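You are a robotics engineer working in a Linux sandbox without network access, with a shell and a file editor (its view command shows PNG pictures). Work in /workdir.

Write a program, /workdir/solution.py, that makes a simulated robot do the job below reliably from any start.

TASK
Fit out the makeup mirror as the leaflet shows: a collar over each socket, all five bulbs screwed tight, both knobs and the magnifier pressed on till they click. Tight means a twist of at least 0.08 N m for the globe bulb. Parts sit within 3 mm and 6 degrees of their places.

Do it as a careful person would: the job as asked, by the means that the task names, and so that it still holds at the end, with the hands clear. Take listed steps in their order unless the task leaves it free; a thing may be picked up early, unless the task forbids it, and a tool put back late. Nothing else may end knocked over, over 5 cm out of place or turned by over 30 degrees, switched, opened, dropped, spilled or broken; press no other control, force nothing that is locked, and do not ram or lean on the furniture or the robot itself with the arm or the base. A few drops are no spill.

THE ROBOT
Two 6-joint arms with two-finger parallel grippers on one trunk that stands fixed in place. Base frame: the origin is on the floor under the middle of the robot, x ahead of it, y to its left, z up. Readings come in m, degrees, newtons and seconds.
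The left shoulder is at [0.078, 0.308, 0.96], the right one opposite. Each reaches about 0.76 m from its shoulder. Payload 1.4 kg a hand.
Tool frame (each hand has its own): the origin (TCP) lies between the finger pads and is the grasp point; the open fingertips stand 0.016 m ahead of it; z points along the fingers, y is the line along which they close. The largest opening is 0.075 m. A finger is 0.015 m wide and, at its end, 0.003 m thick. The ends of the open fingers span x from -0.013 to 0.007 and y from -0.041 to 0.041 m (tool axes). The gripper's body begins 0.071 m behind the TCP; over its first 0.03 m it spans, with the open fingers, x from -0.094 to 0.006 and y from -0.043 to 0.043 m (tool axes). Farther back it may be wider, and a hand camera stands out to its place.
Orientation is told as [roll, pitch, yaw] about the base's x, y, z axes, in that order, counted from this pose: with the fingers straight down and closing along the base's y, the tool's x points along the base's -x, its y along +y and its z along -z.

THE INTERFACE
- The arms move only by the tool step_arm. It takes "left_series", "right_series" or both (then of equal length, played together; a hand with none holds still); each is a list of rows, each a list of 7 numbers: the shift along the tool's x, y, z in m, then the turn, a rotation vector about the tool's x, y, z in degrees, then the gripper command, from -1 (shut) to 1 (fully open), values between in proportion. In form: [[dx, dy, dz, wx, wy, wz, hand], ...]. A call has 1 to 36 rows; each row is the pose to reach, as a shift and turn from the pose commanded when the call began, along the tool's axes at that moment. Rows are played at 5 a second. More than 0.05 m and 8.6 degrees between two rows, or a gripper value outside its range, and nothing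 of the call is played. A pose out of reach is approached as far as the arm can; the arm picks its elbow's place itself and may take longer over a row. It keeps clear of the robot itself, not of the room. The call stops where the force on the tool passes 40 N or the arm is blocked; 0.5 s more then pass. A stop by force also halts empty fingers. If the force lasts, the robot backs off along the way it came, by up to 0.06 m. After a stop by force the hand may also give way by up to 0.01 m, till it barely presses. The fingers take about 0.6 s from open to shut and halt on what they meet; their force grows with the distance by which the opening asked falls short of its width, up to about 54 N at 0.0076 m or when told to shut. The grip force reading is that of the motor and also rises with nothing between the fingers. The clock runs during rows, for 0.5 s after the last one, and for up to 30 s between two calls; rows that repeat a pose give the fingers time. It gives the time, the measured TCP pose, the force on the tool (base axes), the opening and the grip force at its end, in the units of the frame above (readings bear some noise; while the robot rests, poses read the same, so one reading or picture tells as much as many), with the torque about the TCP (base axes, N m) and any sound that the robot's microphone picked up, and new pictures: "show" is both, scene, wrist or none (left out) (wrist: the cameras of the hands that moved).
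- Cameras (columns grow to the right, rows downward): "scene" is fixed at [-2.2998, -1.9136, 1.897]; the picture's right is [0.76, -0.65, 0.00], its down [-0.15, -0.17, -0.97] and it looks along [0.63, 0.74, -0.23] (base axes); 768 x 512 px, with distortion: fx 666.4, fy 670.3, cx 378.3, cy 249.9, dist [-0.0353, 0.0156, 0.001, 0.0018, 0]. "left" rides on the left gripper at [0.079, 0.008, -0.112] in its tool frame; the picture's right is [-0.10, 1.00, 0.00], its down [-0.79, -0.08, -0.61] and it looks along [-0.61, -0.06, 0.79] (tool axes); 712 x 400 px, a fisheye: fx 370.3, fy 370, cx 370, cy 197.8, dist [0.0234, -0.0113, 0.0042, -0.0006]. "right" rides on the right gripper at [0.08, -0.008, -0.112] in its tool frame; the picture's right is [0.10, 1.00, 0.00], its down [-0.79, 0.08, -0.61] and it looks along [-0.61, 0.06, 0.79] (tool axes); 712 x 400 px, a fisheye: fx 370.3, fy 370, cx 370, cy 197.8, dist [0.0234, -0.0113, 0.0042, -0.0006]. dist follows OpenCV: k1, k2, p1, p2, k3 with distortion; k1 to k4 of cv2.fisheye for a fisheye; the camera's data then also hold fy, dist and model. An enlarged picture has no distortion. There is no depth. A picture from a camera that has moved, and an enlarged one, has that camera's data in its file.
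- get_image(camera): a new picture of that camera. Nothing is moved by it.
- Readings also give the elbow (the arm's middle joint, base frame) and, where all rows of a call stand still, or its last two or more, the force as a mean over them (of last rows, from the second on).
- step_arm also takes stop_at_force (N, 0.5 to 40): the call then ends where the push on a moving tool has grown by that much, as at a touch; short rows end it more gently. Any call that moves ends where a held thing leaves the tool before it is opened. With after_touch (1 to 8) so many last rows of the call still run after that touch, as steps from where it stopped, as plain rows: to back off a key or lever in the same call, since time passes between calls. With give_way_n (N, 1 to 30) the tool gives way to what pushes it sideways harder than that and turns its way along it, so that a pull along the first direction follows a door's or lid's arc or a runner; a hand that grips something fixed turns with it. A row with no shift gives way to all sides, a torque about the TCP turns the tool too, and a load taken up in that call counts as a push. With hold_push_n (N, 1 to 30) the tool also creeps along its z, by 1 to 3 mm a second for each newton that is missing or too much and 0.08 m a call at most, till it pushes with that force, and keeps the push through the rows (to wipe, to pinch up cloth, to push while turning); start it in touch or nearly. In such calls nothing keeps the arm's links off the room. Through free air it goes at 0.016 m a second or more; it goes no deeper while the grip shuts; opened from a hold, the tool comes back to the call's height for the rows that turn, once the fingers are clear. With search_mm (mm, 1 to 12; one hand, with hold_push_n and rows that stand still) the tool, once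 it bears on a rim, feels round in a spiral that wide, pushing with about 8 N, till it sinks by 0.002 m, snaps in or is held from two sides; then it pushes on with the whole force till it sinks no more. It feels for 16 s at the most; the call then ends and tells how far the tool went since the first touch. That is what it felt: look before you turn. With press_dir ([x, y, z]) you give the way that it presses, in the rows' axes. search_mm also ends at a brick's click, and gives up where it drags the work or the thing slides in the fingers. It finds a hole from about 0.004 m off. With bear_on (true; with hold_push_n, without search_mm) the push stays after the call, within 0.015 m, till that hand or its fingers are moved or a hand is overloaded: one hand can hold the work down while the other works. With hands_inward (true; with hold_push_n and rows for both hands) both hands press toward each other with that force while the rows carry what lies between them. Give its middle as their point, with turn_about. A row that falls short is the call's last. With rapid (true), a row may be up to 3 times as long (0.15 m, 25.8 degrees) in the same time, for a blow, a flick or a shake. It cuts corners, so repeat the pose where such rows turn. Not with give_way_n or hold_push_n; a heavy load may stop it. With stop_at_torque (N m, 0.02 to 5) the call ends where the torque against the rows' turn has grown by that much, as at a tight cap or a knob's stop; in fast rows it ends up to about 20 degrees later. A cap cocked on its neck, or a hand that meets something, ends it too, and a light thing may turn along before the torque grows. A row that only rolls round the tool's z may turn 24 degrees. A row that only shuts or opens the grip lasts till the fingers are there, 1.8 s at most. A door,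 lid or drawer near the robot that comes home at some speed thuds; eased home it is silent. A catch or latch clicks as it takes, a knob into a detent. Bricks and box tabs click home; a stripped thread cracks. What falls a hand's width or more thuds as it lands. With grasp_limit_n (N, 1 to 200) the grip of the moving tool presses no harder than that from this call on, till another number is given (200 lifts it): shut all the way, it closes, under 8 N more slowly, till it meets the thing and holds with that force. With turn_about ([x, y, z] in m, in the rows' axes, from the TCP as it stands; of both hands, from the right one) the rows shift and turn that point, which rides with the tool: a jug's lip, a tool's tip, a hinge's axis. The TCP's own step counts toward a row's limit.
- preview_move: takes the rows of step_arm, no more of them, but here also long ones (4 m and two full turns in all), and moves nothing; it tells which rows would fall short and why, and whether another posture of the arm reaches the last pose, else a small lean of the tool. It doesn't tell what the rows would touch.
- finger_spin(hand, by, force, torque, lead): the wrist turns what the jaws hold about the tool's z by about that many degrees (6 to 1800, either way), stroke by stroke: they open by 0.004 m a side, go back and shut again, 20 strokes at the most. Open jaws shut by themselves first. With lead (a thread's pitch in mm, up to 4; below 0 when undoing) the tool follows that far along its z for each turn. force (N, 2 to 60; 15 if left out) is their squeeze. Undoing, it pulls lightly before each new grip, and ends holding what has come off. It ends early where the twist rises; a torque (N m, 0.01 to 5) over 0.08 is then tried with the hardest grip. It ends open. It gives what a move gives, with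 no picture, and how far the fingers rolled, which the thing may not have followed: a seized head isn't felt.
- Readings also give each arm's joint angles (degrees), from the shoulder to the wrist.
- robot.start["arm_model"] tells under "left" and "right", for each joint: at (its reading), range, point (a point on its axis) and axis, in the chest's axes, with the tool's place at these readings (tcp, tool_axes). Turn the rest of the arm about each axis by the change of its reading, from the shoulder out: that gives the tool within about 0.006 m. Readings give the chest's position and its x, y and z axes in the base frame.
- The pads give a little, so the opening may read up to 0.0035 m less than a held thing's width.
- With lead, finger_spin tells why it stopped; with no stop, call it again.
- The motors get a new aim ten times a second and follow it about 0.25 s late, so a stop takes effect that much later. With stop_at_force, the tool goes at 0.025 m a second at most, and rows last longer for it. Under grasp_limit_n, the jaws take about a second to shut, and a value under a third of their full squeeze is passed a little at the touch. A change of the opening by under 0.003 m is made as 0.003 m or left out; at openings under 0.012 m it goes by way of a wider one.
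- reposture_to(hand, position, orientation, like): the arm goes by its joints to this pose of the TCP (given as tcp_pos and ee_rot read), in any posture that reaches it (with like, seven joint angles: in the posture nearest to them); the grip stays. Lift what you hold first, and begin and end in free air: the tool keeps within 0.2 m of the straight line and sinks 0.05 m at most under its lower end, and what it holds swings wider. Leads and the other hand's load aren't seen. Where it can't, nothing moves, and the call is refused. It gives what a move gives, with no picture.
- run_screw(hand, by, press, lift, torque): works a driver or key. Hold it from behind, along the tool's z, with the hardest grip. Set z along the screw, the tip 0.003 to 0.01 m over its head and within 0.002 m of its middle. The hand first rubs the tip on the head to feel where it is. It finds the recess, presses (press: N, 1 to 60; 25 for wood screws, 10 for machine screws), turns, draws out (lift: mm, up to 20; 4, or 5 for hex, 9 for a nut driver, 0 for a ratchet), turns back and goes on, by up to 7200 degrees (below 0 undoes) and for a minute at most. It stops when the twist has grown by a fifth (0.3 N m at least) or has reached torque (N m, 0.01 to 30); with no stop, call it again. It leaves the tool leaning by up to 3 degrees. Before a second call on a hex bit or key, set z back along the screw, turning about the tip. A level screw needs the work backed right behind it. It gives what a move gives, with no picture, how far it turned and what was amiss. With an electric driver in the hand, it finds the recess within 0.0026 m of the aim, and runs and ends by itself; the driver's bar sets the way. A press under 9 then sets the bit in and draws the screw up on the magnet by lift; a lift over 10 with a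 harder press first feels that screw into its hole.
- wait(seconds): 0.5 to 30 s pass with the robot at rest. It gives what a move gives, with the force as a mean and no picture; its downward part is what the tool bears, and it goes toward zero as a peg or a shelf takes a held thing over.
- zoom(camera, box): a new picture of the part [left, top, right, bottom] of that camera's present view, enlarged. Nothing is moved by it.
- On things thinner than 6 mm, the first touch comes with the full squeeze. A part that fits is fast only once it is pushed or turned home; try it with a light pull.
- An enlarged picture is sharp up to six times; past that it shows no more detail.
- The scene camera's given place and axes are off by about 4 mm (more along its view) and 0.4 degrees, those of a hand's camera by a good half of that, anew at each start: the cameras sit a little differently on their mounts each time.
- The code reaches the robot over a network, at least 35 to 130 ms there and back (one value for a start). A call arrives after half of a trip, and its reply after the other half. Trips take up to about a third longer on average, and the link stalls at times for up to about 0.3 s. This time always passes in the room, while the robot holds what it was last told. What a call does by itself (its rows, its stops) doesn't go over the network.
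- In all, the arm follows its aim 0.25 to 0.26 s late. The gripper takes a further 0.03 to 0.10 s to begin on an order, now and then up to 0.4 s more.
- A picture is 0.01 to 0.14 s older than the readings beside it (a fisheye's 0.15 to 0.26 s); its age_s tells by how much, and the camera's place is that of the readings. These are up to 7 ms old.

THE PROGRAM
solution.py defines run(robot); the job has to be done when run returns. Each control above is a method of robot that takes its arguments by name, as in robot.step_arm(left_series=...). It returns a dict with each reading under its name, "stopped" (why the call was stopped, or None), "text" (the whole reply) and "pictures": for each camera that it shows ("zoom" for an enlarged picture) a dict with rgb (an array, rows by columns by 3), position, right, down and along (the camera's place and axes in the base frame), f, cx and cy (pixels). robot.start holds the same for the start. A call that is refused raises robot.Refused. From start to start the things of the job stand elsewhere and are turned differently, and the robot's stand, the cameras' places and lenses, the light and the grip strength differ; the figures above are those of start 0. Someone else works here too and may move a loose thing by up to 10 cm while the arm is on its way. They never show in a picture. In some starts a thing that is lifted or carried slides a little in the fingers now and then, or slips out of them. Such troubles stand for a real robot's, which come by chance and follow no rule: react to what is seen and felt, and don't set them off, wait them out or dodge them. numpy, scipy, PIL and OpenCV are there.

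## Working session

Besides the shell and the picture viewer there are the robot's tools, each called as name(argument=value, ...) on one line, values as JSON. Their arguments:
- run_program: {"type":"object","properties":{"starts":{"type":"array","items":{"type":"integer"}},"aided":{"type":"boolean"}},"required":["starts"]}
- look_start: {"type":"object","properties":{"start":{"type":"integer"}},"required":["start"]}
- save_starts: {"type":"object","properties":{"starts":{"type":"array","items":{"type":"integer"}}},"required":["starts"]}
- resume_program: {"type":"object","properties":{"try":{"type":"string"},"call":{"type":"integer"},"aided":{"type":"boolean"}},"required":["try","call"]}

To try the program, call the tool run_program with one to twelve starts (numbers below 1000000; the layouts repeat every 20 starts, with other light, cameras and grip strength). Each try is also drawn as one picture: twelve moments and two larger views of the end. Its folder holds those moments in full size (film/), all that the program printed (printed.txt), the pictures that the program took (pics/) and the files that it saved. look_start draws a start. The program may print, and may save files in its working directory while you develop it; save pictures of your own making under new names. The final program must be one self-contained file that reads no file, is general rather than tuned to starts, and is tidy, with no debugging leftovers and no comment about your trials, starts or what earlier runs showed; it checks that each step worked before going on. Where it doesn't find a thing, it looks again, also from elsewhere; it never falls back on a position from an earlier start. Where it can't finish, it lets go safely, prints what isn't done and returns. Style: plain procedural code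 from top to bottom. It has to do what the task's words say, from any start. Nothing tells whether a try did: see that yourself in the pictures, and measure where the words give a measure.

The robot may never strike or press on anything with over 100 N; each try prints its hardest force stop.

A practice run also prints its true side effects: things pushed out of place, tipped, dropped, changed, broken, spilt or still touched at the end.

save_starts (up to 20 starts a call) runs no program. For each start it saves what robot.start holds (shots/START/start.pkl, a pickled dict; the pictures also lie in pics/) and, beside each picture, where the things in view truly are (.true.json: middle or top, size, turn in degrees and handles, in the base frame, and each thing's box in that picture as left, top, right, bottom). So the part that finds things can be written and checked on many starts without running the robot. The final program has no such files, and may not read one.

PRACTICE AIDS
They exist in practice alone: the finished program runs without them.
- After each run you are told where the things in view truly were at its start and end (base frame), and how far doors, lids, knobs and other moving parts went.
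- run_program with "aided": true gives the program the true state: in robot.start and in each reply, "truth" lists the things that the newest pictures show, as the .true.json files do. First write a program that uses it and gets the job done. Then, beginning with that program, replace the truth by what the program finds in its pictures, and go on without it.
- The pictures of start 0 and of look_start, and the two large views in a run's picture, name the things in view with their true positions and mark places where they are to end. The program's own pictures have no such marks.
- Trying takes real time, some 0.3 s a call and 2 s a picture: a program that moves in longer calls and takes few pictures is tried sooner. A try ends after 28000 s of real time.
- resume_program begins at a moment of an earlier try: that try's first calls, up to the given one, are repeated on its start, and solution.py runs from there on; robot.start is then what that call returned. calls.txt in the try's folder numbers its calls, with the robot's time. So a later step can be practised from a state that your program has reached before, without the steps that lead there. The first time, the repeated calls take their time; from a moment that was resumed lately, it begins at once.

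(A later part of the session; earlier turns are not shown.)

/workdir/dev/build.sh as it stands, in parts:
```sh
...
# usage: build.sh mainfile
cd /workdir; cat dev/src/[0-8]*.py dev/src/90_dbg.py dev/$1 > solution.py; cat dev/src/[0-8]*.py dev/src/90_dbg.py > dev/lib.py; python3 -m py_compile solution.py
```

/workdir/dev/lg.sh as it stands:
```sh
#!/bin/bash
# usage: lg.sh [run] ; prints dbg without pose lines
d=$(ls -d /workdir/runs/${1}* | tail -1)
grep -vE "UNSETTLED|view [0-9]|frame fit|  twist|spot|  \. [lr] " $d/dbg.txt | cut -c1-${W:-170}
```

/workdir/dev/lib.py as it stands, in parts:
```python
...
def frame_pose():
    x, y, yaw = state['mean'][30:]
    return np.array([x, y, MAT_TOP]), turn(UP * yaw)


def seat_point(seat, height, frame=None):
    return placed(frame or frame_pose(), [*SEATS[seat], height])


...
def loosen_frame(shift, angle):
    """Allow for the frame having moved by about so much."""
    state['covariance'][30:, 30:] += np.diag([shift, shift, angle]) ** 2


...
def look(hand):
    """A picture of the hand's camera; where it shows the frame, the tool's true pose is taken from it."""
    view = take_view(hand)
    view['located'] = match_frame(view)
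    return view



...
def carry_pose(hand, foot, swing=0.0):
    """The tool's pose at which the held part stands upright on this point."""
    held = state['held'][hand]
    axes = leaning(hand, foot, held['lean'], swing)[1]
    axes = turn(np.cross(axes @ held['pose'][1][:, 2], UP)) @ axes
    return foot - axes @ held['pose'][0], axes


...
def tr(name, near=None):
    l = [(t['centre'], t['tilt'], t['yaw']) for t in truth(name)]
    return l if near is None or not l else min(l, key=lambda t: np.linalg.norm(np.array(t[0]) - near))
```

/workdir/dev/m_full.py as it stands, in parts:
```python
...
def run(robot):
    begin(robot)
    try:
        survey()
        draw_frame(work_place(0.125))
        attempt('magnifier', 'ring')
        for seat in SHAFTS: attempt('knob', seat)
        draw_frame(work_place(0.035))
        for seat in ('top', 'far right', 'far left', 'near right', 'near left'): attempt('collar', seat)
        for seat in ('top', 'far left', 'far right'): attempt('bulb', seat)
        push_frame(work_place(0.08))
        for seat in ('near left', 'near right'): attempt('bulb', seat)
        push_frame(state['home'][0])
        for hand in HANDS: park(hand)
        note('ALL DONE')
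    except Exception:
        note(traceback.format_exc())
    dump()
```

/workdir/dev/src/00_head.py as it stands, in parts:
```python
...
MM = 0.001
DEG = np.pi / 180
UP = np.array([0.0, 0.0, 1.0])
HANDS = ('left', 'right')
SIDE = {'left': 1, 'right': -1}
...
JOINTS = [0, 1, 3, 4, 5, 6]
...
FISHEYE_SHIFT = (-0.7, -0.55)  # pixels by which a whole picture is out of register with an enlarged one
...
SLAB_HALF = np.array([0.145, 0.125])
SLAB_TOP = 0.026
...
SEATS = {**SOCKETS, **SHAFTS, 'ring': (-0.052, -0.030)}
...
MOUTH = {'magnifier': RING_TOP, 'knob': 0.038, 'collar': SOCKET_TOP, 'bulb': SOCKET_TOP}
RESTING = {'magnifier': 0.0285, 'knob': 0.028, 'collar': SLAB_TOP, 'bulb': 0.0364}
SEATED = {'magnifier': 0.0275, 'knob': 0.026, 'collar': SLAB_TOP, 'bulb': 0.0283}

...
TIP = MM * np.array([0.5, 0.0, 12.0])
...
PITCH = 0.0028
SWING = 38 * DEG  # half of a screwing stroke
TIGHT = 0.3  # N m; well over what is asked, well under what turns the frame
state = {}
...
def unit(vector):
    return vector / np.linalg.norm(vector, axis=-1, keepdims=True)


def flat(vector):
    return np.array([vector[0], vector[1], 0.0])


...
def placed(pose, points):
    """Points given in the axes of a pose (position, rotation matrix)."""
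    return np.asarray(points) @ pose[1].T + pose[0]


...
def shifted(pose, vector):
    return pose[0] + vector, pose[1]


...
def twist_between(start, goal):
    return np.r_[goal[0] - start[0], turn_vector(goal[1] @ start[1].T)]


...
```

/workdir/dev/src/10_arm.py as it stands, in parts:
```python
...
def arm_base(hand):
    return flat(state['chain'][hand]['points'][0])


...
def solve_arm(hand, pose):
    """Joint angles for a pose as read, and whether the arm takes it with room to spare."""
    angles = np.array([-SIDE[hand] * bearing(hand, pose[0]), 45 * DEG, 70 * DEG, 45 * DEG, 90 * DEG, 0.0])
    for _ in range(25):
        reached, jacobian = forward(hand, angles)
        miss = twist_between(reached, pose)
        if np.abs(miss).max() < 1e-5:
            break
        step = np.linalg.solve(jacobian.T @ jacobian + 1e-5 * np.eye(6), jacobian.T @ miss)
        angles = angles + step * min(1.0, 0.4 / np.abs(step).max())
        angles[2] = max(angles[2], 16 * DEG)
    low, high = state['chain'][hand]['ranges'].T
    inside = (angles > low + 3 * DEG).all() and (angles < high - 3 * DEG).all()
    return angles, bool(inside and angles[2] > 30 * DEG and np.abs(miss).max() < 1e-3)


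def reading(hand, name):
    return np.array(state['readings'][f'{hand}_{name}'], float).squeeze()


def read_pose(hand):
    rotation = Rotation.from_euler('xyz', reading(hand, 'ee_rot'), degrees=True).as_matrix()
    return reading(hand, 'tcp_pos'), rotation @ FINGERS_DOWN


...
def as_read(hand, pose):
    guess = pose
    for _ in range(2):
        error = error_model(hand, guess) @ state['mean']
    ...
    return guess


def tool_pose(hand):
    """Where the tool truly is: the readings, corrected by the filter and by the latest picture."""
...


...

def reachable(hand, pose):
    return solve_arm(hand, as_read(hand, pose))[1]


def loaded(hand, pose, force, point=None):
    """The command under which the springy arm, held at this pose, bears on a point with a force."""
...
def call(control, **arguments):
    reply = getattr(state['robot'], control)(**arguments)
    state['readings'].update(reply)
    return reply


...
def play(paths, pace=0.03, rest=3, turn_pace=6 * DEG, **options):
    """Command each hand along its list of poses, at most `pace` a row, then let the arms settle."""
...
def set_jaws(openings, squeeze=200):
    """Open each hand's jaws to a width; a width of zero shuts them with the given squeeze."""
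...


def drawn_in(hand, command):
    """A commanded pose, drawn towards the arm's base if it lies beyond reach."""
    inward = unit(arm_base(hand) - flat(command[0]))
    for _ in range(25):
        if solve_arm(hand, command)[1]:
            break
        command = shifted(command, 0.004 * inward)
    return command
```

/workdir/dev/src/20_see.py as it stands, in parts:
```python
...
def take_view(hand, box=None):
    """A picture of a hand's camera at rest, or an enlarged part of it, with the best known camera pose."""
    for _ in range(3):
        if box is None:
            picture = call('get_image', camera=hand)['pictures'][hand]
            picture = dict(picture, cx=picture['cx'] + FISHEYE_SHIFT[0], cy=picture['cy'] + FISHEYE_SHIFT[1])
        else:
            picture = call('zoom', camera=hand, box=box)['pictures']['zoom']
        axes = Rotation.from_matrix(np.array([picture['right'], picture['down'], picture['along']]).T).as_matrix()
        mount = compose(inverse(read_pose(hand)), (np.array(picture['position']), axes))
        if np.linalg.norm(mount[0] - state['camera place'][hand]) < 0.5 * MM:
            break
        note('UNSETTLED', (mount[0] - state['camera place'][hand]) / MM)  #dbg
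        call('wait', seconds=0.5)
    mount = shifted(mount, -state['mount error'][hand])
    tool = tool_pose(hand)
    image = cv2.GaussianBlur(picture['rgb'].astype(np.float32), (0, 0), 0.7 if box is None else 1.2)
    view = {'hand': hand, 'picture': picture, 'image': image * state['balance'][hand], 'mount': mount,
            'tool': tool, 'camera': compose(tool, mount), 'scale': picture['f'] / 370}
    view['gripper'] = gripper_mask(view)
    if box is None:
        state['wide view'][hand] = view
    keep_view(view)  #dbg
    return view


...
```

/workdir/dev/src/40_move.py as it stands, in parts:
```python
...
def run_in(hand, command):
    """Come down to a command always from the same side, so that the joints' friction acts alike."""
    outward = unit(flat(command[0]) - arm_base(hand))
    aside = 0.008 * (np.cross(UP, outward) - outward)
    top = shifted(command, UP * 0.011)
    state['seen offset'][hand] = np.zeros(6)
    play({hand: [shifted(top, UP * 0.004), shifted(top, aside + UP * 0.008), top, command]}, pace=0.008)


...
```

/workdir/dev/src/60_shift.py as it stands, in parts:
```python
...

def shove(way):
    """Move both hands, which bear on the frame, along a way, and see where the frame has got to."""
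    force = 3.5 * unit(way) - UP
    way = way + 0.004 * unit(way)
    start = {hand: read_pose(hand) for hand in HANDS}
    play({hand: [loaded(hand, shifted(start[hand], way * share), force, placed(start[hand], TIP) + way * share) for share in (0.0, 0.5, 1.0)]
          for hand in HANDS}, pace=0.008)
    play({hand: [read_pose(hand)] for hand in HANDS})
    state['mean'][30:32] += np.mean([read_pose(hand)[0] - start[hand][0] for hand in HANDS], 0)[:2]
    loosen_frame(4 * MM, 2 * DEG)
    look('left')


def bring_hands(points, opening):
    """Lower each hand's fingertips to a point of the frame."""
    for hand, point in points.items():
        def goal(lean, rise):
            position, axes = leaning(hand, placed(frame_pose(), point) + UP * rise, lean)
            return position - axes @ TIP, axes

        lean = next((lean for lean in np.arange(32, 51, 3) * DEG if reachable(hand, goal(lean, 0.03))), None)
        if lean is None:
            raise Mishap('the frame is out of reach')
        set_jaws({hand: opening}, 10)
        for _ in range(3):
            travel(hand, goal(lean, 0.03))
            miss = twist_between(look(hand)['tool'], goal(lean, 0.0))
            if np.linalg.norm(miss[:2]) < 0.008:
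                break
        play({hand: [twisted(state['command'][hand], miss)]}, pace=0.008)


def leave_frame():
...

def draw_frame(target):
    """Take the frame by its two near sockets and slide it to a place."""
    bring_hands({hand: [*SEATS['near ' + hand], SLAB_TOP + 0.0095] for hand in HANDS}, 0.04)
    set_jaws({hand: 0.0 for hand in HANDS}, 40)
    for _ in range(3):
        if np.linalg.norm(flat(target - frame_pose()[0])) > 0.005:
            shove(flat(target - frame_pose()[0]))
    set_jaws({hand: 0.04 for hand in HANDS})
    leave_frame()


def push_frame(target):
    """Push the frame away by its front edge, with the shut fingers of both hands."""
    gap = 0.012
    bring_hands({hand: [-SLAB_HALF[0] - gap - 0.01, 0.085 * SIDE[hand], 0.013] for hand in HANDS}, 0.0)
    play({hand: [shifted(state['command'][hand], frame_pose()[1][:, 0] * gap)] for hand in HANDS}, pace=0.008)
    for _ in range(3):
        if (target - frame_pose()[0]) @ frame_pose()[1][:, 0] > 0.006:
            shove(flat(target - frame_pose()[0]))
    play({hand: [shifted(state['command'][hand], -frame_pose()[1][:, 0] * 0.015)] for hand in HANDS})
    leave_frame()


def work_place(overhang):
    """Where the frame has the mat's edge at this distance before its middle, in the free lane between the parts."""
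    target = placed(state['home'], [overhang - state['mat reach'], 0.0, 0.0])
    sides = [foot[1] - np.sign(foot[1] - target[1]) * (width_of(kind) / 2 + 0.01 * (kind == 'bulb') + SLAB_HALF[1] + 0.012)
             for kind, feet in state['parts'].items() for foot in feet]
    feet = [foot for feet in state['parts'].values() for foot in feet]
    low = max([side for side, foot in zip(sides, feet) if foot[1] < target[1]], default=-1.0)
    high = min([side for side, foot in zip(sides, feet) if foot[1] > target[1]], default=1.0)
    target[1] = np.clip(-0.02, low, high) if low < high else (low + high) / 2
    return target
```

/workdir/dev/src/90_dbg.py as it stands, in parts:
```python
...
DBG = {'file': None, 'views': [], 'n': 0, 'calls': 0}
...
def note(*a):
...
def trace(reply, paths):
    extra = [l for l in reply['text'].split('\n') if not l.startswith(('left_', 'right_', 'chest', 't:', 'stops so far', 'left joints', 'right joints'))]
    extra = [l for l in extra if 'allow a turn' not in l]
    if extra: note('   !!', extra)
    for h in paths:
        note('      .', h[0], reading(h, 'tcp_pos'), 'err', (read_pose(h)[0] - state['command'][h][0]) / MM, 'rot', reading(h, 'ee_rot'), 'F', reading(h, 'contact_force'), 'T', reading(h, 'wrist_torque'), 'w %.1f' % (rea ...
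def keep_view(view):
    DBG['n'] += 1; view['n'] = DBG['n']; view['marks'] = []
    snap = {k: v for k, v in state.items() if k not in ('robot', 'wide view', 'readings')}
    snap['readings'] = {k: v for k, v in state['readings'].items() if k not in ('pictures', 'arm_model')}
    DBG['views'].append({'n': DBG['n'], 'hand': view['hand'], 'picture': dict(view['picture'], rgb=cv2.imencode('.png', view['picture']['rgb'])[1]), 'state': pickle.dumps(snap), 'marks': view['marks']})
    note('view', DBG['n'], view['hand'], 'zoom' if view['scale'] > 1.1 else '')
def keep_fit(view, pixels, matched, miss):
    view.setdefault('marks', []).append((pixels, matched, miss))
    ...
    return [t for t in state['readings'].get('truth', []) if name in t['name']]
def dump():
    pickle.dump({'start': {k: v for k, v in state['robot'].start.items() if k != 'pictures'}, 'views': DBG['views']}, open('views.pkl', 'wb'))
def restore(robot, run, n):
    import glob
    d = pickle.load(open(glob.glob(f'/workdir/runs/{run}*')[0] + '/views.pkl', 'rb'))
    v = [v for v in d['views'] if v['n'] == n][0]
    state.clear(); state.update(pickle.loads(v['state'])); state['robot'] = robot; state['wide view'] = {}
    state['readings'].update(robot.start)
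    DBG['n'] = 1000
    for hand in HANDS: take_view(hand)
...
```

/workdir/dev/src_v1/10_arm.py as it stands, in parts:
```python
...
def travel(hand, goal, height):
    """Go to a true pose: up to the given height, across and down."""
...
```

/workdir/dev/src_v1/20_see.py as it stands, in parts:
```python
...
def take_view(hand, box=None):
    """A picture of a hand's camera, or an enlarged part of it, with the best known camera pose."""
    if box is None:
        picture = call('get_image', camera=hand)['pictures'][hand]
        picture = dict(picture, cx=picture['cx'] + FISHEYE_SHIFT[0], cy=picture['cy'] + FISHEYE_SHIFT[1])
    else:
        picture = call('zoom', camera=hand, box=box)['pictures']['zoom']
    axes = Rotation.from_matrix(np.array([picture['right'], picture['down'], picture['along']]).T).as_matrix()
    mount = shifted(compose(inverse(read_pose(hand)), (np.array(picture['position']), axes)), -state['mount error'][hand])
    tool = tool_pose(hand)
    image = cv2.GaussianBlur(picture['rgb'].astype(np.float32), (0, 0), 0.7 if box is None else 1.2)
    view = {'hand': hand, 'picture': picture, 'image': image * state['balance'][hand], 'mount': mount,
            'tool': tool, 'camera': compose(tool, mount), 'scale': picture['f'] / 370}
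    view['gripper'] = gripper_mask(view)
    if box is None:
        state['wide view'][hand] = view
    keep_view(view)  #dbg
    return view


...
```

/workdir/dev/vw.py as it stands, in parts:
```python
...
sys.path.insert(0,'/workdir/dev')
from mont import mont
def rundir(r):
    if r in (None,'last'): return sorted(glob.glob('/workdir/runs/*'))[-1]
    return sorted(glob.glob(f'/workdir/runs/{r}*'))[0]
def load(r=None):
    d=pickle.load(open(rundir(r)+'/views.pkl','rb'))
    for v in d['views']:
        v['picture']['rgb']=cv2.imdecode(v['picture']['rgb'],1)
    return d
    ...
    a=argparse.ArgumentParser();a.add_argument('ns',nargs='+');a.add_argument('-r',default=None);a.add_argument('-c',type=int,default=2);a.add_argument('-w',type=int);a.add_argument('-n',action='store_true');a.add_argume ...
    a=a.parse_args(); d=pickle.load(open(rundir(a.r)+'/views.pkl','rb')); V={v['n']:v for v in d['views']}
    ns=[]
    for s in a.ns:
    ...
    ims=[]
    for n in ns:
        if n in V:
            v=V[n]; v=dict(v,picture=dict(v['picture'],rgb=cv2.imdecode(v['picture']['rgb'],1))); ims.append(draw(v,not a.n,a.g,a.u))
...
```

```bash
cd /workdir; for s in 2 3; do echo "== $s"; dev/lg.sh 021_start$s | grep -E "====|lowered|!!|MISHAP|NOT|frame \[|plan|miss" | grep -v "torque grew" | awk '/====/{printf "\n%s %s %s %s:", $1,$3,$4,$5; next} /plan/{printf " L%s/%s", $(NF-4), $(NF-2); next} /miss/{printf " m"; next} /lowered/{match($0,/\[[^]]*\]/); printf " %s", substr($0,RSTART,RLENGTH); next} /snap/{printf " snap"; next} {printf " <%s>", substr($0,8,70)}'; done
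```

```text
== 2
 <frame [0.5569 -0.0196 0.7480] 0.2408 [([0.563, -0.027, 0.769], 0, -90.>
119.0 magnifier ring : L25/0 m m m m [0.1 0.1 28.5] m snap
217.8 knob left shaft: L20/0 m m m m m m m [0.3 0.4 30.1] m snap
359.3 knob right shaft: L20/0 m m m m m [0.1 0.1 30.0] m snap <frame [0.4675 -0.0179 0.7480] -0.1357 [([0.473, -0.024, 0.769], 0, -91>
516.3 collar top : L32/0 m m m m m m m [0.8 -1.5 39.9] [0.9 -1.3 33.7]
594.9 collar far right: L32/0 m m <   !! ['left hand out of reach, approached as far as the arm can: row > m <   !! ['left hand out of reach, approached as far as the arm can: row > m <   !! ['left hand out of reach, approached as far as the arm can: row > m <   !! ['left hand out of reach, approached as far as the arm can: row > m <   !! ['left hand out of reach, approached as far as the arm can: row > m <   !! ['left hand out of reach, approached as far as the arm can: row > m [-1.9 0.6 34.5]
682.6 collar far left: L30/0 m m m m [1.4 -1.0 36.3]
729.2 collar near right: L30/0 m m m m m m [0.5 -1.1 35.5]
814.9 collar near left: L30/0 m m m m [1.1 -0.7 34.8]
880.6 bulb top : L37/0 m m m m [-0.2 -0.2 36.6]
1219.1 bulb far left: L37/0 m m m m m m [0.9 0.4 36.1]
1574.4 bulb far right: L30/0 m m m m m m m m [0.2 0.1 36.0] <frame [0.5129 -0.0175 0.7480] 2.687 [([0.518, -0.022, 0.769], 0, -88.0>
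1983.7 bulb near left: L30/0 m m m m m m [-0.3 0.4 39.6] [-0.8 0.5 38.8]
2345.1 bulb near right: L30/0 m m m m [0.5 -0.0 39.2] <frame [0.6307 -0.0153 0.7480] 4.191 [([0.636, -0.019, 0.769], 0, -86.0>== 3
 <frame [0.5745 -0.0202 0.7480] 0.1188 [([0.563, -0.025, 0.769], 0, -90.>
116.5 magnifier ring : L25/0 m m m m [-0.2 -0.9 31.6] [0.6 -0.5 28.6] m snap
214.1 knob left shaft: L20/0 m m m [0.4 0.4 30.7] m snap
304.1 knob right shaft: L20/0 m m m m [0.9 0.5 30.7] m snap <frame [0.4847 -0.0209 0.7480] 0.2958 [([0.474, -0.026, 0.769], 0, -90.>
416.5 collar top : L35/0 m m m m [0.7 -1.5 38.5]
468.0 collar far right: L37/0 m m m m [-0.5 -0.4 35.9]
529.2 collar far left: L30/0 m m m [1.2 -1.4 35.8]
583.2 collar near right: L30/0 m m m m m [0.7 -1.2 34.9]
656.5 collar near left: L30/0 m m m m m m m [1.0 -0.7 34.9]
715.1 bulb top : L37/0 m m m m [-0.2 -0.0 36.4]
1014.5 bulb far left: L37/0 m m m m m [1.9 0.2 38.7]
1338.8 bulb far right: L30/0 m m m m [0.7 -0.1 37.7] <frame [0.5331 -0.0213 0.7480] -0.2423 [([0.523, -0.025, 0.769], 0, -90>
1670.0 bulb near left: L30/0 m m m m [-0.6 -1.4 37.1]
1978.1 bulb near right: L30/0 m m m m [0.4 0.1 36.4] <frame [0.6512 -0.0084 0.7480] -3.291 [([0.641, -0.013, 0.769], 0, -93.>
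```

```bash
cd /workdir; awk '$1>554' runs/021_start1/dbg.txt | grep -E "view|held" | head -5 | cut -c1-100; tail -22 runs/021_start1/calls.txt | tr '\n' ';'; grep -h "out of reach" runs/021_start[12]/dbg.txt | cut -c1-330 | head -4
```

```text
 558.4 view 96 left 
 558.4 held collar 67 80 twist [0.7110 -0.5058 -0.1226] [-0.6010 -0.1296 0.3997]
 561.7 view 97 left zoom
 561.7 held collar 62 80 twist [-0.222 0.079 0.256] [0.4679 -0.0446 -0.0631]
564 548.5 s wait;565 548.5 s get_image;566 549.6 s wait;567 549.6 s get_image;568 550.7 s wait;569 552.9 s step_arm;570 555.1 s step_arm;571 555.1 s get_image;572 556.2 s wait;573 556.2 s get_image;574 557.3 s wait;575 557.3 s get_image;576 558.4 s wait;577 558.4 s zoom;578 559.5 s wait;579 559.5 s zoom;580 560.6 s wait;581 560.6 s zoom;582 561.7 s wait;583 565.5 s step_arm;584 566.9 s step_arm;585 568.2 s step_arm; 172.7    !! ["left hand out of reach, approached as far as the arm can: row 2 (row 2: the arm can't take that pose from this posture; short by 0.005 m and 0.0 degrees)"]
 183.5    !! ["left hand out of reach, approached as far as the arm can: row 2 (row 2: the arm can't take that pose from this posture; short by 0.006 m and 0.0 degrees)"]
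 644.4    !! ['left hand out of reach, approached as far as the arm can: row 2 (row 2: the arm is stretched; short by 0.006 m and 1.0 degrees)']
 647.6    !! ['left hand out of reach, approached as far as the arm can: row 1 (row 1: the arm is stretched; short by 0.008 m and 0.0 degrees)']
```

```bash
cd /workdir; python3 - <<'EOF'
p='dev/src/20_see.py'; s=open(p).read()
old=s[s.index("    for _ in range(3):\n        if box is None:"):s.index("    tool = tool_pose(hand)\n    image")]
new='''    if box is None:
        picture = call('get_image', camera=hand)['pictures'][hand]
        picture = dict(picture, cx=picture['cx'] + FISHEYE_SHIFT[0], cy=picture['cy'] + FISHEYE_SHIFT[1])
    else:
        picture = call('zoom', camera=hand, box=box)['pictures']['zoom']
    axes = Rotation.from_matrix(np.array([picture['right'], picture['down'], picture['along']]).T).as_matrix()
    mount = state['camera place'][hand] - state['mount error'][hand], read_pose(hand)[1].T @ axes
'''
s=s.replace(old,new).replace("camera at rest, or","camera, or")
open(p,'w').write(s)
p='dev/src/90_dbg.py'; s=open(p).read()
old=s[s.index("def keep_view"):s.index("def keep_fit")]
new='''def flush_views():
    if DBG.get('vf') is None:
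        DBG['vf'] = open('views.pkl', 'wb'); pickle.dump({k: v for k, v in state['robot'].start.items() if k != 'pictures'}, DBG['vf'])
    for v in DBG['views']: pickle.dump(v, DBG['vf'])
    DBG['views'] = []; DBG['vf'].flush()
def keep_view(view):
    flush_views()
    DBG['n'] += 1; view['n'] = DBG['n']; view['marks'] = []
    snap = {k: v for k, v in state.items() if k not in ('robot', 'wide view', 'readings')}
    snap['readings'] = {k: v for k, v in state['readings'].items() if k not in ('pictures', 'arm_model')}
    DBG['views'].append({'n': DBG['n'], 'calls': DBG['calls'], 'hand': view['hand'], 'picture': dict(view['picture'], rgb=cv2.imencode('.png', view['picture']['rgb'], [cv2.IMWRITE_PNG_COMPRESSION, 1])[1]), 'state': pickle.dumps(snap), 'marks': view['marks']})
    note('view', DBG['n'], view['hand'], 'zoom' if view['scale'] > 1.1 else '', 'call', DBG['calls'])
def load_views(path, keep=None):
    f = open(path, 'rb'); d = pickle.load(f)
    if 'views' in d: return d
    views = []
    while True:
        try: v = pickle.load(f)
        except Exception: break
        if keep is None or v['n'] in keep: views.append(v)
    return {'start': d, 'views': views}
'''
s=s.replace(old,new)
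old=s[s.index("def dump"):s.index("def restore")]
s=s.replace(old,"def dump():\n    flush_views()\n")
s=s.replace("d = pickle.load(open(glob.glob(f'/workdir/runs/{run}*')[0] + '/views.pkl', 'rb'))","d = load_views(glob.glob(f'/workdir/runs/{run}*')[0] + '/views.pkl', [n])")
s=s.replace("'g %.0f' % reading(h, 'grip_force'))","'g %.0f' % reading(h, 'grip_force'), 'q', reading(h, 'joint angles'))")
open(p,'w').write(s)
p='dev/src/10_arm.py'; s=open(p).read()
s=s.replace("""    state['readings'].update(reply)
    return reply""","""    state['readings'].update(reply)
    DBG['calls'] += 1  #dbg
    return reply""")
open(p,'w').write(s)
p='dev/vw.py'; s=open(p).read()
s=s.replace("def load(r=None):\n    d=pickle.load(open(rundir(r)+'/views.pkl','rb'))","def load(r=None,keep=None):\n    d=load_views(rundir(r)+'/views.pkl',keep)")
s=s.replace("from mont import mont","from mont import mont\nfrom lib import load_views")
s=s.replace("a=a.parse_args(); d=pickle.load(open(rundir(a.r)+'/views.pkl','rb')); V={v['n']:v for v in d['views']}\n","a=a.parse_args()\n")
s=s.replace("    ims=[]\n    for n in ns:","    d=load_views(rundir(a.r)+'/views.pkl',ns); V={v['n']:v for v in d['views']}\n    ims=[]\n    for n in ns:")
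open(p,'w').write(s)
EOF
cat > dev/m_e5.py <<'EOF'
def run(robot):
    restore(robot, '021_start1', 97)
    try:
        hand = 'left'
        goal = carry_pose(hand, seat_point('top', MOUTH['collar'] + 0.045))
        travel(hand, shifted(goal, np.array([-0.06, 0.04, 0])))
        end = as_read(hand, goal)
        for k in range(-8, 9, 1):
            out = unit(flat(end[0]) - arm_base(hand))
            pose = shifted(end, out * 0.004 * k)
            text = play({hand: [pose]}, pace=0.008)
            note('k', k, 'model q', solve_arm(hand, pose)[0] / DEG, 'sent q', solve_arm(hand, state['sent'][hand])[0] / DEG, 'read', reading(hand, 'joint angles')[JOINTS], 'err', twist_between(state['sent'][hand], read_pose(hand))[:3] / MM)
            if 'reach' in text: break
        note(text)
    except Exception:
        note(traceback.format_exc())
    dump()
EOF
dev/build.sh m_e5.py
```

```text
(no output)
```

resume_program(try="021_start1", call=582)

```text
start 1: the program ran to its end; ended at 581 s after 14 calls; force stops 0; side effects: glam collar is still touched; picture: runs/022_start1/film.png
truly, at the start (base frame, m): makeup mirror frame middle [0.64, -0.01, 0.769], turned -90.0 degrees; bulb collar middle [0.475, 0.17, 0.755], turned -90.0 degrees; bulb collar middle [0.475, 0.24, 0.755], turned -90.0 degrees; bulb collar middle [0.545, 0.24, 0.755], turned -90.0 degrees; bulb collar middle [0.475, 0.31, 0.755], turned -90.0 degrees; bulb collar middle [0.545, 0.17, 0.755], turned -90.0 degrees; globe bulb middle [0.478, -0.196, 0.784], turned -90.0 degrees; globe bulb middle [0.478, -0.26, 0.784], turned -90.0 degrees; globe bulb middle [0.478, -0.324, 0.784], turned -90.0 degrees; globe bulb middle [0.542, -0.228, 0.784], turned -90.0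 degrees; globe bulb middle [0.542, -0.292, 0.784], turned -90.0 degrees; dimmer knob middle [0.475, -0.395, 0.757], turned -90.0 degrees; dimmer knob middle [0.535, -0.395, 0.757], turned -90.0 degrees; round magnifier middle [0.55, 0.32, 0.757], turned -90.0 degrees; bulb holder middle [0.51, -0.26, 0.758], turned -90.0 degrees
truly, at the end (base frame, m): makeup mirror frame middle [0.476, -0.014, 0.769], turned -90.0 degrees; bulb collar middle [0.578, -0.008, 0.818], turned -104.0 degrees; bulb collar middle [0.475, 0.24, 0.755], turned -90.0 degrees; bulb collar middle [0.545, 0.24, 0.755], turned -90.0 degrees; bulb collar middle [0.475, 0.31, 0.755], turned -90.0 degrees; bulb collar middle [0.545, 0.17, 0.755], turned -90.0 degrees; globe bulb middle [0.478, -0.196, 0.784], turned -90.0 degrees; globe bulb middle [0.478, -0.26, 0.784], turned -90.0 degrees; globe bulb middle [0.478, -0.324, 0.784], turned -90.0 degrees; globe bulb middle [0.542, -0.228, 0.784], turned -90.0 degrees; globe bulb middle [0.542, -0.292, 0.784], turned -90.0 degrees; dimmer knob middle [0.356, 0.026, 0.783], turned -37.0 degrees; dimmer knob middle [0.356, -0.054, 0.783], turned -47.0 degrees; round magnifier middle [0.424, -0.044, 0.784], turned -130.0 degrees; blue felt board middle [0.615, -0.01, 0.744], turned -90.0 degrees; bulb holder middle [0.51, -0.26, 0.758], turned -90.0 degrees
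```

```bash
cd /workdir; W=250 dev/lg.sh | head -50
```

```text
 567.6 k -8 model q [30.2 55.6 55.6 35.6 89.8 -3.6] sent q [30.4 56.2 55.3 35.9 90.1 -3.3] read [30.4 56.2 55.4 36.0 90.4 -4.0] err [-0.145 1.001 -0.371]
 569.0 k -7 model q [30.2 56.9 53.1 36.7 89.8 -3.6] sent q [30.4 57.6 52.8 37.1 90.1 -3.3] read [30.4 57.6 53.0 37.1 90.4 -4.0] err [0.0044 0.8723 -0.8293]
 570.3 k -6 model q [30.2 58.3 50.5 38.0 89.8 -3.6] sent q [30.4 59.0 50.2 38.3 90.1 -3.3] read [30.5 58.9 50.4 38.3 90.4 -4.0] err [-0.3440 0.8425 -0.5868]
 571.7 k -5 model q [30.2 59.8 47.6 39.3 89.8 -3.6] sent q [30.4 60.5 47.3 39.7 90.1 -3.3] read [30.4 60.5 47.4 39.7 90.4 -4.0] err [0.0096 0.7115 -0.8438]
 573.0 k -4 model q [30.2 61.4 44.5 40.8 89.8 -3.6] sent q [30.4 62.1 44.2 41.2 90.1 -3.3] read [30.4 61.9 44.8 41.1 90.4 -4.0] err [-0.634 1.179 -0.800]
 574.4 k -3 model q [30.2 63.2 41.1 42.5 89.8 -3.6] sent q [30.4 63.9 40.8 42.8 90.1 -3.3] read [30.5 63.7 41.3 42.6 90.4 -4.0] err [-0.574 0.544 -1.056]
 575.8 k -2 model q [30.2 65.2 37.1 44.4 89.8 -3.6] sent q [30.4 65.9 36.8 44.7 90.1 -3.3] read [30.5 65.9 37.0 44.6 90.4 -3.9] err [-0.009 0.007 -0.110]
 577.1 k -1 model q [30.2 67.7 32.4 46.7 89.8 -3.6] sent q [30.4 68.3 32.1 47.1 90.1 -3.3] read [30.5 69.5 30.4 48.4 90.4 -3.9] err [-1.5 0.6 -4.4]
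 578.5 k 0 model q [30.2 70.9 25.9 49.9 89.8 -3.6] sent q [30.4 71.6 25.6 50.3 90.1 -3.3] read [30.5 73.8 24.2 51.5 90.4 -3.9] err [-4.0 2.1 -16.4]
 579.9 k 1 model q [30.2 79.6 16.0 58.8 89.8 -3.6] sent q [30.4 79.1 16.0 58.0 90.1 -3.3] read [30.5 77.3 17.8 54.6 90.4 -3.9] err [-5.1 3.3 -19.2]
 580.7    !! ['left hand out of reach, approached as far as the arm can: row 1 (row 1: the arm is stretched; short by 0.005 m and 0.0 degrees)']
 580.7 k 2 model q [30.2 81.0 16.0 61.6 89.8 -3.6] sent q [30.5 76.7 18.9 54.0 90.4 -3.9] read [30.5 76.7 18.9 54.0 90.4 -3.9] err [0.000 0.000 0.000]
 580.7 t: 580.7
left_tcp_pos: [0.5881, -0.0058, 0.8268]
left_ee_rot: [2.7, -30.3, -35.0]
left_contact_force: [-1.8, 0.8, -0.8]
left_wrist_torque: [0.02, -0.03, 0.01]
left_width: 0.036
left_grip_force: 26.4
left_joint angles: [30.5, 76.7, 0.0, 18.9, 54.0, 90.4, -3.9]
left_elbow: [0.299, 0.159, 1.021]
left hand out of reach, approached as far as the arm can: row 1 (row 1: the arm is stretched; short by 0.005 m and 0.0 degrees)
right_tcp_pos: [0.3219, -0.3526, 0.9478]
right_ee_rot: [2.5, -14.4, -15.4]
right_contact_force: [0.2, 0.8, -1.2]
right_wrist_torque: [-0.01, -0.05, -0.01]
right_width: 0.0396
right_grip_force: 0.0
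right_joint angles: [-12.9, -4.5, 0.0, 115.5, 54.5, 88.2, 2.5]
right_elbow: [0.0591, -0.3002, 1.2229]
left joints allow a turn about the tool's z of: [110.0, -120.0]
chest position: [-0.0001, 0.0, 0.9599]
chest axes: [[1.0, 0.0, 0.0], [0.0, 1.0, 0.0], [0.0, 0.0, 1.0]]
```

```bash
cd /workdir
python3 - <<'EOF'
p='dev/src/10_arm.py'; s=open(p).read()
s=s.replace("angles[2] > 30 * DEG","angles[2] > 38 * DEG")
s=s.replace('''def reachable(hand, pose):
    return solve_arm(hand, as_read(hand, pose))[1]
''','''def outward(hand, pose):
    return unit(flat(pose[0]) - arm_base(hand))


def reachable(hand, pose):
    return solve_arm(hand, shifted(as_read(hand, pose), 0.006 * outward(hand, pose)))[1]
''')
s=s.replace('''    inward = unit(arm_base(hand) - flat(command[0]))
''','').replace("command = shifted(command, 0.004 * inward)","command = shifted(command, -0.004 * outward(hand, command))")
open(p,'w').write(s)
p='dev/src/40_move.py'; s=open(p).read()
s=s.replace('''    outward = unit(flat(command[0]) - arm_base(hand))
    aside = 0.008 * (np.cross(UP, outward) - outward)
''','''    aside = 0.008 * (np.cross(UP, outward(hand, command)) - outward(hand, command))
''')
open(p,'w').write(s)
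p='dev/src/00_head.py'; s=open(p).read()
s=s.replace("SWING = 38","SWING = 35").replace("RESTING = {'magnifier': 0.0285, 'knob': 0.028,","RESTING = {'magnifier': 0.0286, 'knob': 0.027,").replace("SEATED = {'magnifier': 0.0275, 'knob': 0.026,","SEATED = {'magnifier': 0.0274, 'knob': 0.0258,")
open(p,'w').write(s)
p='dev/src/60_shift.py'; s=open(p).read()
old=s[s.index("def shove("):s.index("def bring_hands")]
new='''def shove(points, target):
    """Move both hands, which bear on these points of the frame, till the frame is seen at a pose."""
    for _ in range(3):
        ways = {hand: placed(target, point) - placed(frame_pose(), point) for hand, point in points.items()}
        if max(np.linalg.norm(way) for way in ways.values()) < 0.007:
            break
        start = {hand: read_pose(hand) for hand in HANDS}
        paths = {}
        for hand, way in ways.items():
            poses = [shifted(start[hand], (way + 0.003 * unit(way)) * share) for share in (0.0, 0.5, 1.0)]
            paths[hand] = [loaded(hand, pose, 3.5 * unit(way), placed(pose, TIP)) for pose in poses]
        play(paths, pace=0.008)
        play({hand: [read_pose(hand)] for hand in HANDS})
        state['mean'][30:32] += np.mean([read_pose(hand)[0] - start[hand][0] for hand in HANDS], 0)[:2]
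        loosen_frame(4 * MM, 2 * DEG)
        look('left')
        note('shoved', frame_pose()[0], state['mean'][32] / DEG, 'target', target[0], tr('frame'))  #dbg


'''
s=s.replace(old,new)
old=s[s.index("def draw_frame("):s.index("def work_place")]
new='''def draw_frame(target):
    """Take the frame by its two near sockets and slide it to a pose."""
    points = {hand: [*SEATS['near ' + hand], SLAB_TOP + 0.0105] for hand in HANDS}
    bring_hands(points, 0.04)
    set_jaws({hand: 0.0 for hand in HANDS}, 40)
    shove(points, target)
    set_jaws({hand: 0.04 for hand in HANDS})
    leave_frame()


def push_frame(target):
    """Push the frame away by its front edge, with the shut fingers of both hands."""
    points = {hand: [-SLAB_HALF[0] - 0.022, 0.085 * SIDE[hand], 0.014] for hand in HANDS}
    ahead = frame_pose()[1][:, 0]
    bring_hands(points, 0.0)
    play({hand: [shifted(state['command'][hand], 0.014 * ahead)] for hand in HANDS}, pace=0.008)
    shove(points, target)
    play({hand: [shifted(state['command'][hand], -0.015 * ahead)] for hand in HANDS})
    leave_frame()


'''
s=s.replace(old,new)
s=s.replace("""    return target
""","""    return target, state['home'][1]
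""")
s=s.replace("np.clip(-0.02, low, high)","np.clip(np.mean([arm_base(hand)[1] for hand in HANDS]) - 0.02, low, high)") if False else s
open(p,'w').write(s)
p='dev/m_full.py'; s=open(p).read()
s=s.replace("work_place(0.035)","work_place(0.028)").replace("push_frame(state['home'][0])","push_frame(state['home'])")
s=s.replace("        note('ALL DONE')","        note('ALL DONE', 'cpu', time.process_time())")
open(p,'w').write(s)
EOF
cat > dev/sm.sh <<'EOF'
#!/bin/bash
# compact summary of a run
/workdir/dev/lg.sh $1 | grep -E "====|lowered|!!|MISHAP|NOT|frame \[|plan|miss|ALL DONE|Error|Mishap|stroke" | awk '/====/{printf "\n%d %s %s %s:", $1,$3,$4,$5; n=0; next} /plan/{printf " L%s/%s", $(NF-4), $(NF-2); next} /MISHAP/{printf " <%s>", substr($0,8,110); next} / miss /{printf "m"; next} /lowered/{match($0,/\[[^]]*\]/); printf " %s", substr($0,RSTART,RLENGTH); next} /snap/{printf " snap"; next} /stroke/{n++; next} /torque grew/{printf " T%d", n; next} / frame /{printf " F%s,%s,%s", substr($3,2,5),substr($4,1,6),substr($6,1,4); next} {printf " <%s>", substr($0,8,90)}'; echo
EOF
chmod +x dev/sm.sh; dev/build.sh m_full.py; rm -rf runs/021_start2/views.pkl runs/00[2-7]*/pics
```

```text
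(no output)
```

run_program(starts=[0,1,4,5,6,7], aided=true)

```text
start 0: the program ran to its end; ended at 2080 s after 1176 calls; force stops 0; side effects: none; picture: runs/023_start0/film.png
truly, at the start (base frame, m): makeup mirror frame middle [0.64, -0.01, 0.769], turned -90.0 degrees; bulb collar middle [0.475, 0.17, 0.755], turned -90.0 degrees; bulb collar middle [0.475, 0.24, 0.755], turned -90.0 degrees; bulb collar middle [0.545, 0.24, 0.755], turned -90.0 degrees; bulb collar middle [0.475, 0.31, 0.755], turned -90.0 degrees; bulb collar middle [0.545, 0.17, 0.755], turned -90.0 degrees; globe bulb middle [0.478, -0.196, 0.784], turned -90.0 degrees; globe bulb middle [0.478, -0.26, 0.784], turned -90.0 degrees; globe bulb middle [0.478, -0.324, 0.784], turned -90.0 degrees; globe bulb middle [0.542, -0.228, 0.784], turned -90.0 degrees; globe bulb middle [0.542, -0.292, 0.784], turned -90.0 degrees; dimmer knob middle [0.475, -0.395, 0.757], turned -90.0 degrees; dimmer knob middle [0.535, -0.395, 0.757], turned -90.0 degrees; round magnifier middle [0.55, 0.32, 0.757], turned -90.0 degrees; bulb holder middle [0.51, -0.26, 0.758], turned -90.0 degrees
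truly, at the end (base frame, m): makeup mirror frame middle [0.642, -0.017, 0.769], turned -93.0 degrees; bulb collar middle [0.759, -0.022, 0.781], turned -108.0 degrees; bulb collar middle [0.688, -0.117, 0.781], turned -127.0 degrees; bulb collar middle [0.586, 0.084, 0.781], turned -118.0 degrees; bulb collar middle [0.696, 0.079, 0.781], turned -120.0 degrees; bulb collar middle [0.577, -0.111, 0.781], turned -128.0 degrees; globe bulb middle [0.697, 0.079, 0.806], turned -66.0 degrees; globe bulb middle [0.759, -0.022, 0.806], turned -69.0 degrees; globe bulb middle [0.687, -0.117, 0.806], turned -65.0 degrees; globe bulb middle [0.578, -0.112, 0.806], turned -77.0 degrees; globe bulb middle [0.587, 0.084, 0.806], turned -48.0 degrees; dimmer knob middle [0.524, 0.029, 0.783], turned -41.0 degrees; dimmer knob middle [0.52, -0.051, 0.783], turned -48.0 degrees; round magnifier middle [0.589, -0.044, 0.784], turned -133.0 degrees; bulb holder middle [0.501, -0.262, 0.758], turned -90.0 degrees

start 1: the program ran to its end; ended at 515 s after 350 calls; force stops 0; side effects: glam collar is still touched; picture: runs/023_start1/film.png
truly, at the start (base frame, m): makeup mirror frame middle [0.64, -0.01, 0.769], turned -90.0 degrees; bulb collar middle [0.475, 0.17, 0.755], turned -90.0 degrees; bulb collar middle [0.475, 0.24, 0.755], turned -90.0 degrees; bulb collar middle [0.545, 0.24, 0.755], turned -90.0 degrees; bulb collar middle [0.475, 0.31, 0.755], turned -90.0 degrees; bulb collar middle [0.545, 0.17, 0.755], turned -90.0 degrees; globe bulb middle [0.478, -0.196, 0.784], turned -90.0 degrees; globe bulb middle [0.478, -0.26, 0.784], turned -90.0 degrees; globe bulb middle [0.478, -0.324, 0.784], turned -90.0 degrees; globe bulb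 middle [0.542, -0.228, 0.784], turned -90.0 degrees; globe bulb middle [0.542, -0.292, 0.784], turned -90.0 degrees; dimmer knob middle [0.475, -0.395, 0.757], turned -90.0 degrees; dimmer knob middle [0.535, -0.395, 0.757], turned -90.0 degrees; round magnifier middle [0.55, 0.32, 0.757], turned -90.0 degrees; bulb holder middle [0.51, -0.26, 0.758], turned -90.0 degrees
truly, at the end (base frame, m): makeup mirror frame middle [0.468, -0.014, 0.769], turned -90.0 degrees; bulb collar middle [0.584, -0.014, 0.781], turned -104.0 degrees; bulb collar middle [0.518, -0.112, 0.781], turned -123.0 degrees; bulb collar middle [0.409, -0.113, 0.781], turned -129.0 degrees; bulb collar middle [0.517, 0.084, 0.781], turned -117.0 degrees; bulb collar middle [0.602, 0.15, 0.784], turned -88.0 degrees; globe bulb middle [0.478, -0.196, 0.784], turned -90.0 degrees; globe bulb middle [0.478, -0.26, 0.784], turned -90.0 degrees; globe bulb middle [0.478, -0.324, 0.784], turned -90.0 degrees; globe bulb middle [0.542, -0.228, 0.784], turned -90.0 degrees; globe bulb middle [0.542, -0.292, 0.784], turned -90.0 degrees; dimmer knob middle [0.348, 0.025, 0.783], turned -37.0 degrees; dimmer knob middle [0.348, -0.055, 0.783], turned -46.0 degrees; round magnifier middle [0.416, -0.045, 0.784], turned -129.0 degrees; blue felt board middle [0.615, -0.01, 0.744], turned -90.0 degrees; bulb holder middle [0.51, -0.26, 0.758], turned -90.0 degrees

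start 4: the program ran to its end; ended at 508 s after 330 calls; force stops 0; side effects: glam collar is still touched; picture: runs/023_start4/film.png
truly, at the start (base frame, m): makeup mirror frame middle [0.647, -0.037, 0.769], turned -92.0 degrees; bulb collar middle [0.487, 0.147, 0.755], turned -92.0 degrees; bulb collar middle [0.489, 0.217, 0.755], turned -92.0 degrees; bulb collar middle [0.559, 0.215, 0.755], turned -92.0 degrees; bulb collar middle [0.491, 0.287, 0.755], turned -92.0 degrees; bulb collar middle [0.557, 0.145, 0.755], turned -92.0 degrees; globe bulb middle [0.48, -0.219, 0.784], turned -92.0 degrees; globe bulb middle [0.478, -0.283, 0.784], turned -92.0 degrees; globe bulb middle [0.476, -0.347, 0.784], turned -92.0 degrees; globe bulb middle [0.543, -0.252, 0.784], turned -92.0 degrees; globe bulb middle [0.541, -0.316, 0.784], turned -92.0 degrees; dimmer knob middle [0.471, -0.417, 0.757], turned -92.0 degrees; dimmer knob middle [0.531, -0.419, 0.757], turned -92.0 degrees; round magnifier middle [0.566, 0.295, 0.757], turned -92.0 degrees; bulb holder middle [0.51, -0.284, 0.758], turned -92.0 degrees
truly, at the end (base frame, m): makeup mirror frame middle [0.476, -0.021, 0.769], turned -91.0 degrees; bulb collar middle [0.592, -0.024, 0.781], turned -104.0 degrees; bulb collar middle [0.523, -0.121, 0.781], turned -122.0 degrees; bulb collar middle [0.557, 0.215, 0.787], turned -91.0 degrees; bulb collar middle [0.528, 0.076, 0.781], turned -117.0 degrees; bulb collar middle [0.413, -0.117, 0.781], turned -124.0 degrees; globe bulb middle [0.479, -0.219, 0.784], turned -92.0 degrees; globe bulb middle [0.478, -0.283, 0.784], turned -92.0 degrees; globe bulb middle [0.476, -0.347, 0.784], turned -92.0 degrees; globe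 bulb middle [0.543, -0.252, 0.784], turned -92.0 degrees; globe bulb middle [0.541, -0.316, 0.784], turned -92.0 degrees; dimmer knob middle [0.357, 0.022, 0.783], turned -37.0 degrees; dimmer knob middle [0.355, -0.058, 0.783], turned -42.0 degrees; round magnifier middle [0.423, -0.05, 0.784], turned -128.0 degrees; blue felt board middle [0.622, -0.037, 0.744], turned -92.0 degrees; bulb holder middle [0.51, -0.284, 0.758], turned -92.0 degrees

start 5: the program ran to its end; ended at 385 s after 250 calls; force stops 0; side effects: none; picture: runs/023_start5/film.png
truly, at the start (base frame, m): makeup mirror frame middle [0.64, -0.01, 0.769], turned -90.0 degrees; bulb collar middle [0.475, 0.17, 0.755], turned -90.0 degrees; bulb collar middle [0.475, 0.24, 0.755], turned -90.0 degrees; bulb collar middle [0.545, 0.24, 0.755], turned -90.0 degrees; bulb collar middle [0.475, 0.31, 0.755], turned -90.0 degrees; bulb collar middle [0.545, 0.17, 0.755], turned -90.0 degrees; globe bulb middle [0.478, -0.196, 0.784], turned -90.0 degrees; globe bulb middle [0.478, -0.26, 0.784], turned -90.0 degrees; globe bulb middle [0.478, -0.324, 0.784], turned -90.0 degrees; globe bulb middle [0.542, -0.228, 0.784], turned -90.0 degrees; globe bulb middle [0.542, -0.292, 0.784], turned -90.0 degrees; dimmer knob middle [0.475, -0.395, 0.757], turned -90.0 degrees; dimmer knob middle [0.535, -0.395, 0.757], turned -90.0 degrees; round magnifier middle [0.55, 0.32, 0.757], turned -90.0 degrees; blue felt board middle [0.615, -0.01, 0.744], turned -90.0 degrees; bulb holder middle [0.51, -0.26, 0.758], turned -90.0 degrees
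truly, at the end (base frame, m): makeup mirror frame middle [0.467, -0.021, 0.769], turned -90.0 degrees; bulb collar middle [0.584, -0.02, 0.781], turned -104.0 degrees; bulb collar middle [0.475, 0.242, 0.755], turned -83.0 degrees; bulb collar middle [0.545, 0.24, 0.755], turned -90.0 degrees; bulb collar middle [0.475, 0.31, 0.755], turned -90.0 degrees; bulb collar middle [0.545, 0.17, 0.755], turned -90.0 degrees; globe bulb middle [0.478, -0.196, 0.784], turned -90.0 degrees; globe bulb middle [0.478, -0.26, 0.784], turned -90.0 degrees; globe bulb middle [0.478, -0.324, 0.784], turned -90.0 degrees; globe bulb middle [0.542, -0.228, 0.784], turned -90.0 degrees; globe bulb middle [0.542, -0.292, 0.784], turned -90.0 degrees; dimmer knob middle [0.347, 0.018, 0.783], turned -38.0 degrees; dimmer knob middle [0.347, -0.062, 0.783], turned -46.0 degrees; round magnifier middle [0.415, -0.051, 0.784], turned -130.0 degrees; bulb holder middle [0.51, -0.26, 0.758], turned -90.0 degrees; blue felt board middle [0.615, -0.01, 0.744], turned -90.0 degrees

start 6: the program ran to its end; ended at 2036 s after 1081 calls; force stops 0; side effects: none; picture: runs/023_start6/film.png
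truly, at the start (base frame, m): makeup mirror frame middle [0.64, -0.01, 0.769], turned -90.0 degrees; bulb collar middle [0.475, 0.17, 0.755], turned -90.0 degrees; bulb collar middle [0.475, 0.24, 0.755], turned -90.0 degrees; bulb collar middle [0.545, 0.24, 0.755], turned -90.0 degrees; bulb collar middle [0.475, 0.31, 0.755], turned -90.0 degrees; bulb collar middle [0.545, 0.17, 0.755], turned -90.0 degrees; globe bulb middle [0.478, -0.196, 0.784], turned -90.0 degrees; globe bulb middle [0.478, -0.26, 0.784], turned -90.0 degrees; globe bulb middle [0.478, -0.324, 0.784], turned -90.0 degrees; globe bulb middle [0.542, -0.228, 0.784], turned -90.0 degrees; globe bulb middle [0.542, -0.292, 0.784], turned -90.0 degrees; dimmer knob middle [0.475, -0.395, 0.757], turned -90.0 degrees; dimmer knob middle [0.535, -0.395, 0.757], turned -90.0 degrees; round magnifier middle [0.55, 0.32, 0.757], turned -90.0 degrees; bulb holder middle [0.51, -0.26, 0.758], turned -90.0 degrees
truly, at the end (base frame, m): makeup mirror frame middle [0.642, -0.014, 0.769], turned -92.0 degrees; bulb collar middle [0.759, -0.018, 0.781], turned -107.0 degrees; bulb collar middle [0.688, -0.113, 0.781], turned -127.0 degrees; bulb collar middle [0.586, 0.087, 0.781], turned -119.0 degrees; bulb collar middle [0.696, 0.083, 0.781], turned -121.0 degrees; bulb collar middle [0.578, -0.108, 0.781], turned -128.0 degrees; globe bulb middle [0.697, 0.082, 0.806], turned -65.0 degrees; globe bulb middle [0.759, -0.019, 0.806], turned -68.0 degrees; globe bulb middle [0.688, -0.114, 0.806], turned -63.0 degrees; globe bulb middle [0.578, -0.109, 0.806], turned -76.0 degrees; globe bulb middle [0.587, 0.087, 0.806], turned -49.0 degrees; dimmer knob middle [0.524, 0.032, 0.783], turned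 -40.0 degrees; dimmer knob middle [0.521, -0.048, 0.783], turned -46.0 degrees; round magnifier middle [0.589, -0.041, 0.784], turned -134.0 degrees; bulb holder middle [0.499, -0.261, 0.758], turned -90.0 degrees; red t-shirt middle [0.703, 0.564, 0.784], its own corners (two of the hem, then the upper outer ends) [[0.71, 0.47, 0.743], [0.684, 0.574, 0.742], [0.831, 0.483, 0.752], [0.643, 0.495, 0.741]], the middle of its top edge [0.734, 0.674, 0.745], 12% lying open

start 7: the program ran to its end; ended at 2064 s after 1144 calls; force stops 0; side effects: none; picture: runs/023_start7/film.png
truly, at the start (base frame, m): makeup mirror frame middle [0.64, -0.01, 0.769], turned -90.0 degrees; bulb collar middle [0.475, 0.17, 0.755], turned -90.0 degrees; bulb collar middle [0.475, 0.24, 0.755], turned -90.0 degrees; bulb collar middle [0.545, 0.24, 0.755], turned -90.0 degrees; bulb collar middle [0.475, 0.31, 0.755], turned -90.0 degrees; bulb collar middle [0.545, 0.17, 0.755], turned -90.0 degrees; globe bulb middle [0.478, -0.196, 0.784], turned -90.0 degrees; globe bulb middle [0.478, -0.26, 0.784], turned -90.0 degrees; globe bulb middle [0.478, -0.324, 0.784], turned -90.0 degrees; globe bulb middle [0.542, -0.228, 0.784], turned -90.0 degrees; globe bulb middle [0.542, -0.292, 0.784], turned -90.0 degrees; dimmer knob middle [0.475, -0.395, 0.757], turned -90.0 degrees; dimmer knob middle [0.535, -0.395, 0.757], turned -90.0 degrees; round magnifier middle [0.55, 0.32, 0.757], turned -90.0 degrees; bulb holder middle [0.51, -0.26, 0.758], turned -90.0 degrees
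truly, at the end (base frame, m): makeup mirror frame middle [0.643, -0.008, 0.769], turned -91.0 degrees; bulb collar middle [0.76, -0.01, 0.781], turned -105.0 degrees; bulb collar middle [0.691, -0.107, 0.781], turned -125.0 degrees; bulb collar middle [0.582, -0.105, 0.781], turned -134.0 degrees; bulb collar middle [0.694, 0.089, 0.781], turned -119.0 degrees; bulb collar middle [0.585, 0.091, 0.781], turned -119.0 degrees; globe bulb middle [0.695, 0.089, 0.806], turned -61.0 degrees; globe bulb middle [0.76, -0.01, 0.806], turned -66.0 degrees; globe bulb middle [0.691, -0.107, 0.806], turned -60.0 degrees; globe bulb middle [0.581, -0.105, 0.806], turned -81.0 degrees; globe bulb middle [0.585, 0.091, 0.806], turned -45.0 degrees; dimmer knob middle [0.524, 0.034, 0.783], turned -36.0 degrees; dimmer knob middle [0.522, -0.046, 0.783], turned -46.0 degrees; round magnifier middle [0.591, -0.038, 0.784], turned -131.0 degrees; bulb holder middle [0.499, -0.261, 0.758], turned -90.0 degrees; red t-shirt middle [0.703, 0.564, 0.784], its own corners (two of the hem, then the upper outer ends) [[0.71, 0.47, 0.743], [0.684, 0.574, 0.742], [0.831, 0.483, 0.752], [0.643, 0.495, 0.741]], the middle of its top edge [0.734, 0.674, 0.745], 12% lying open
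```

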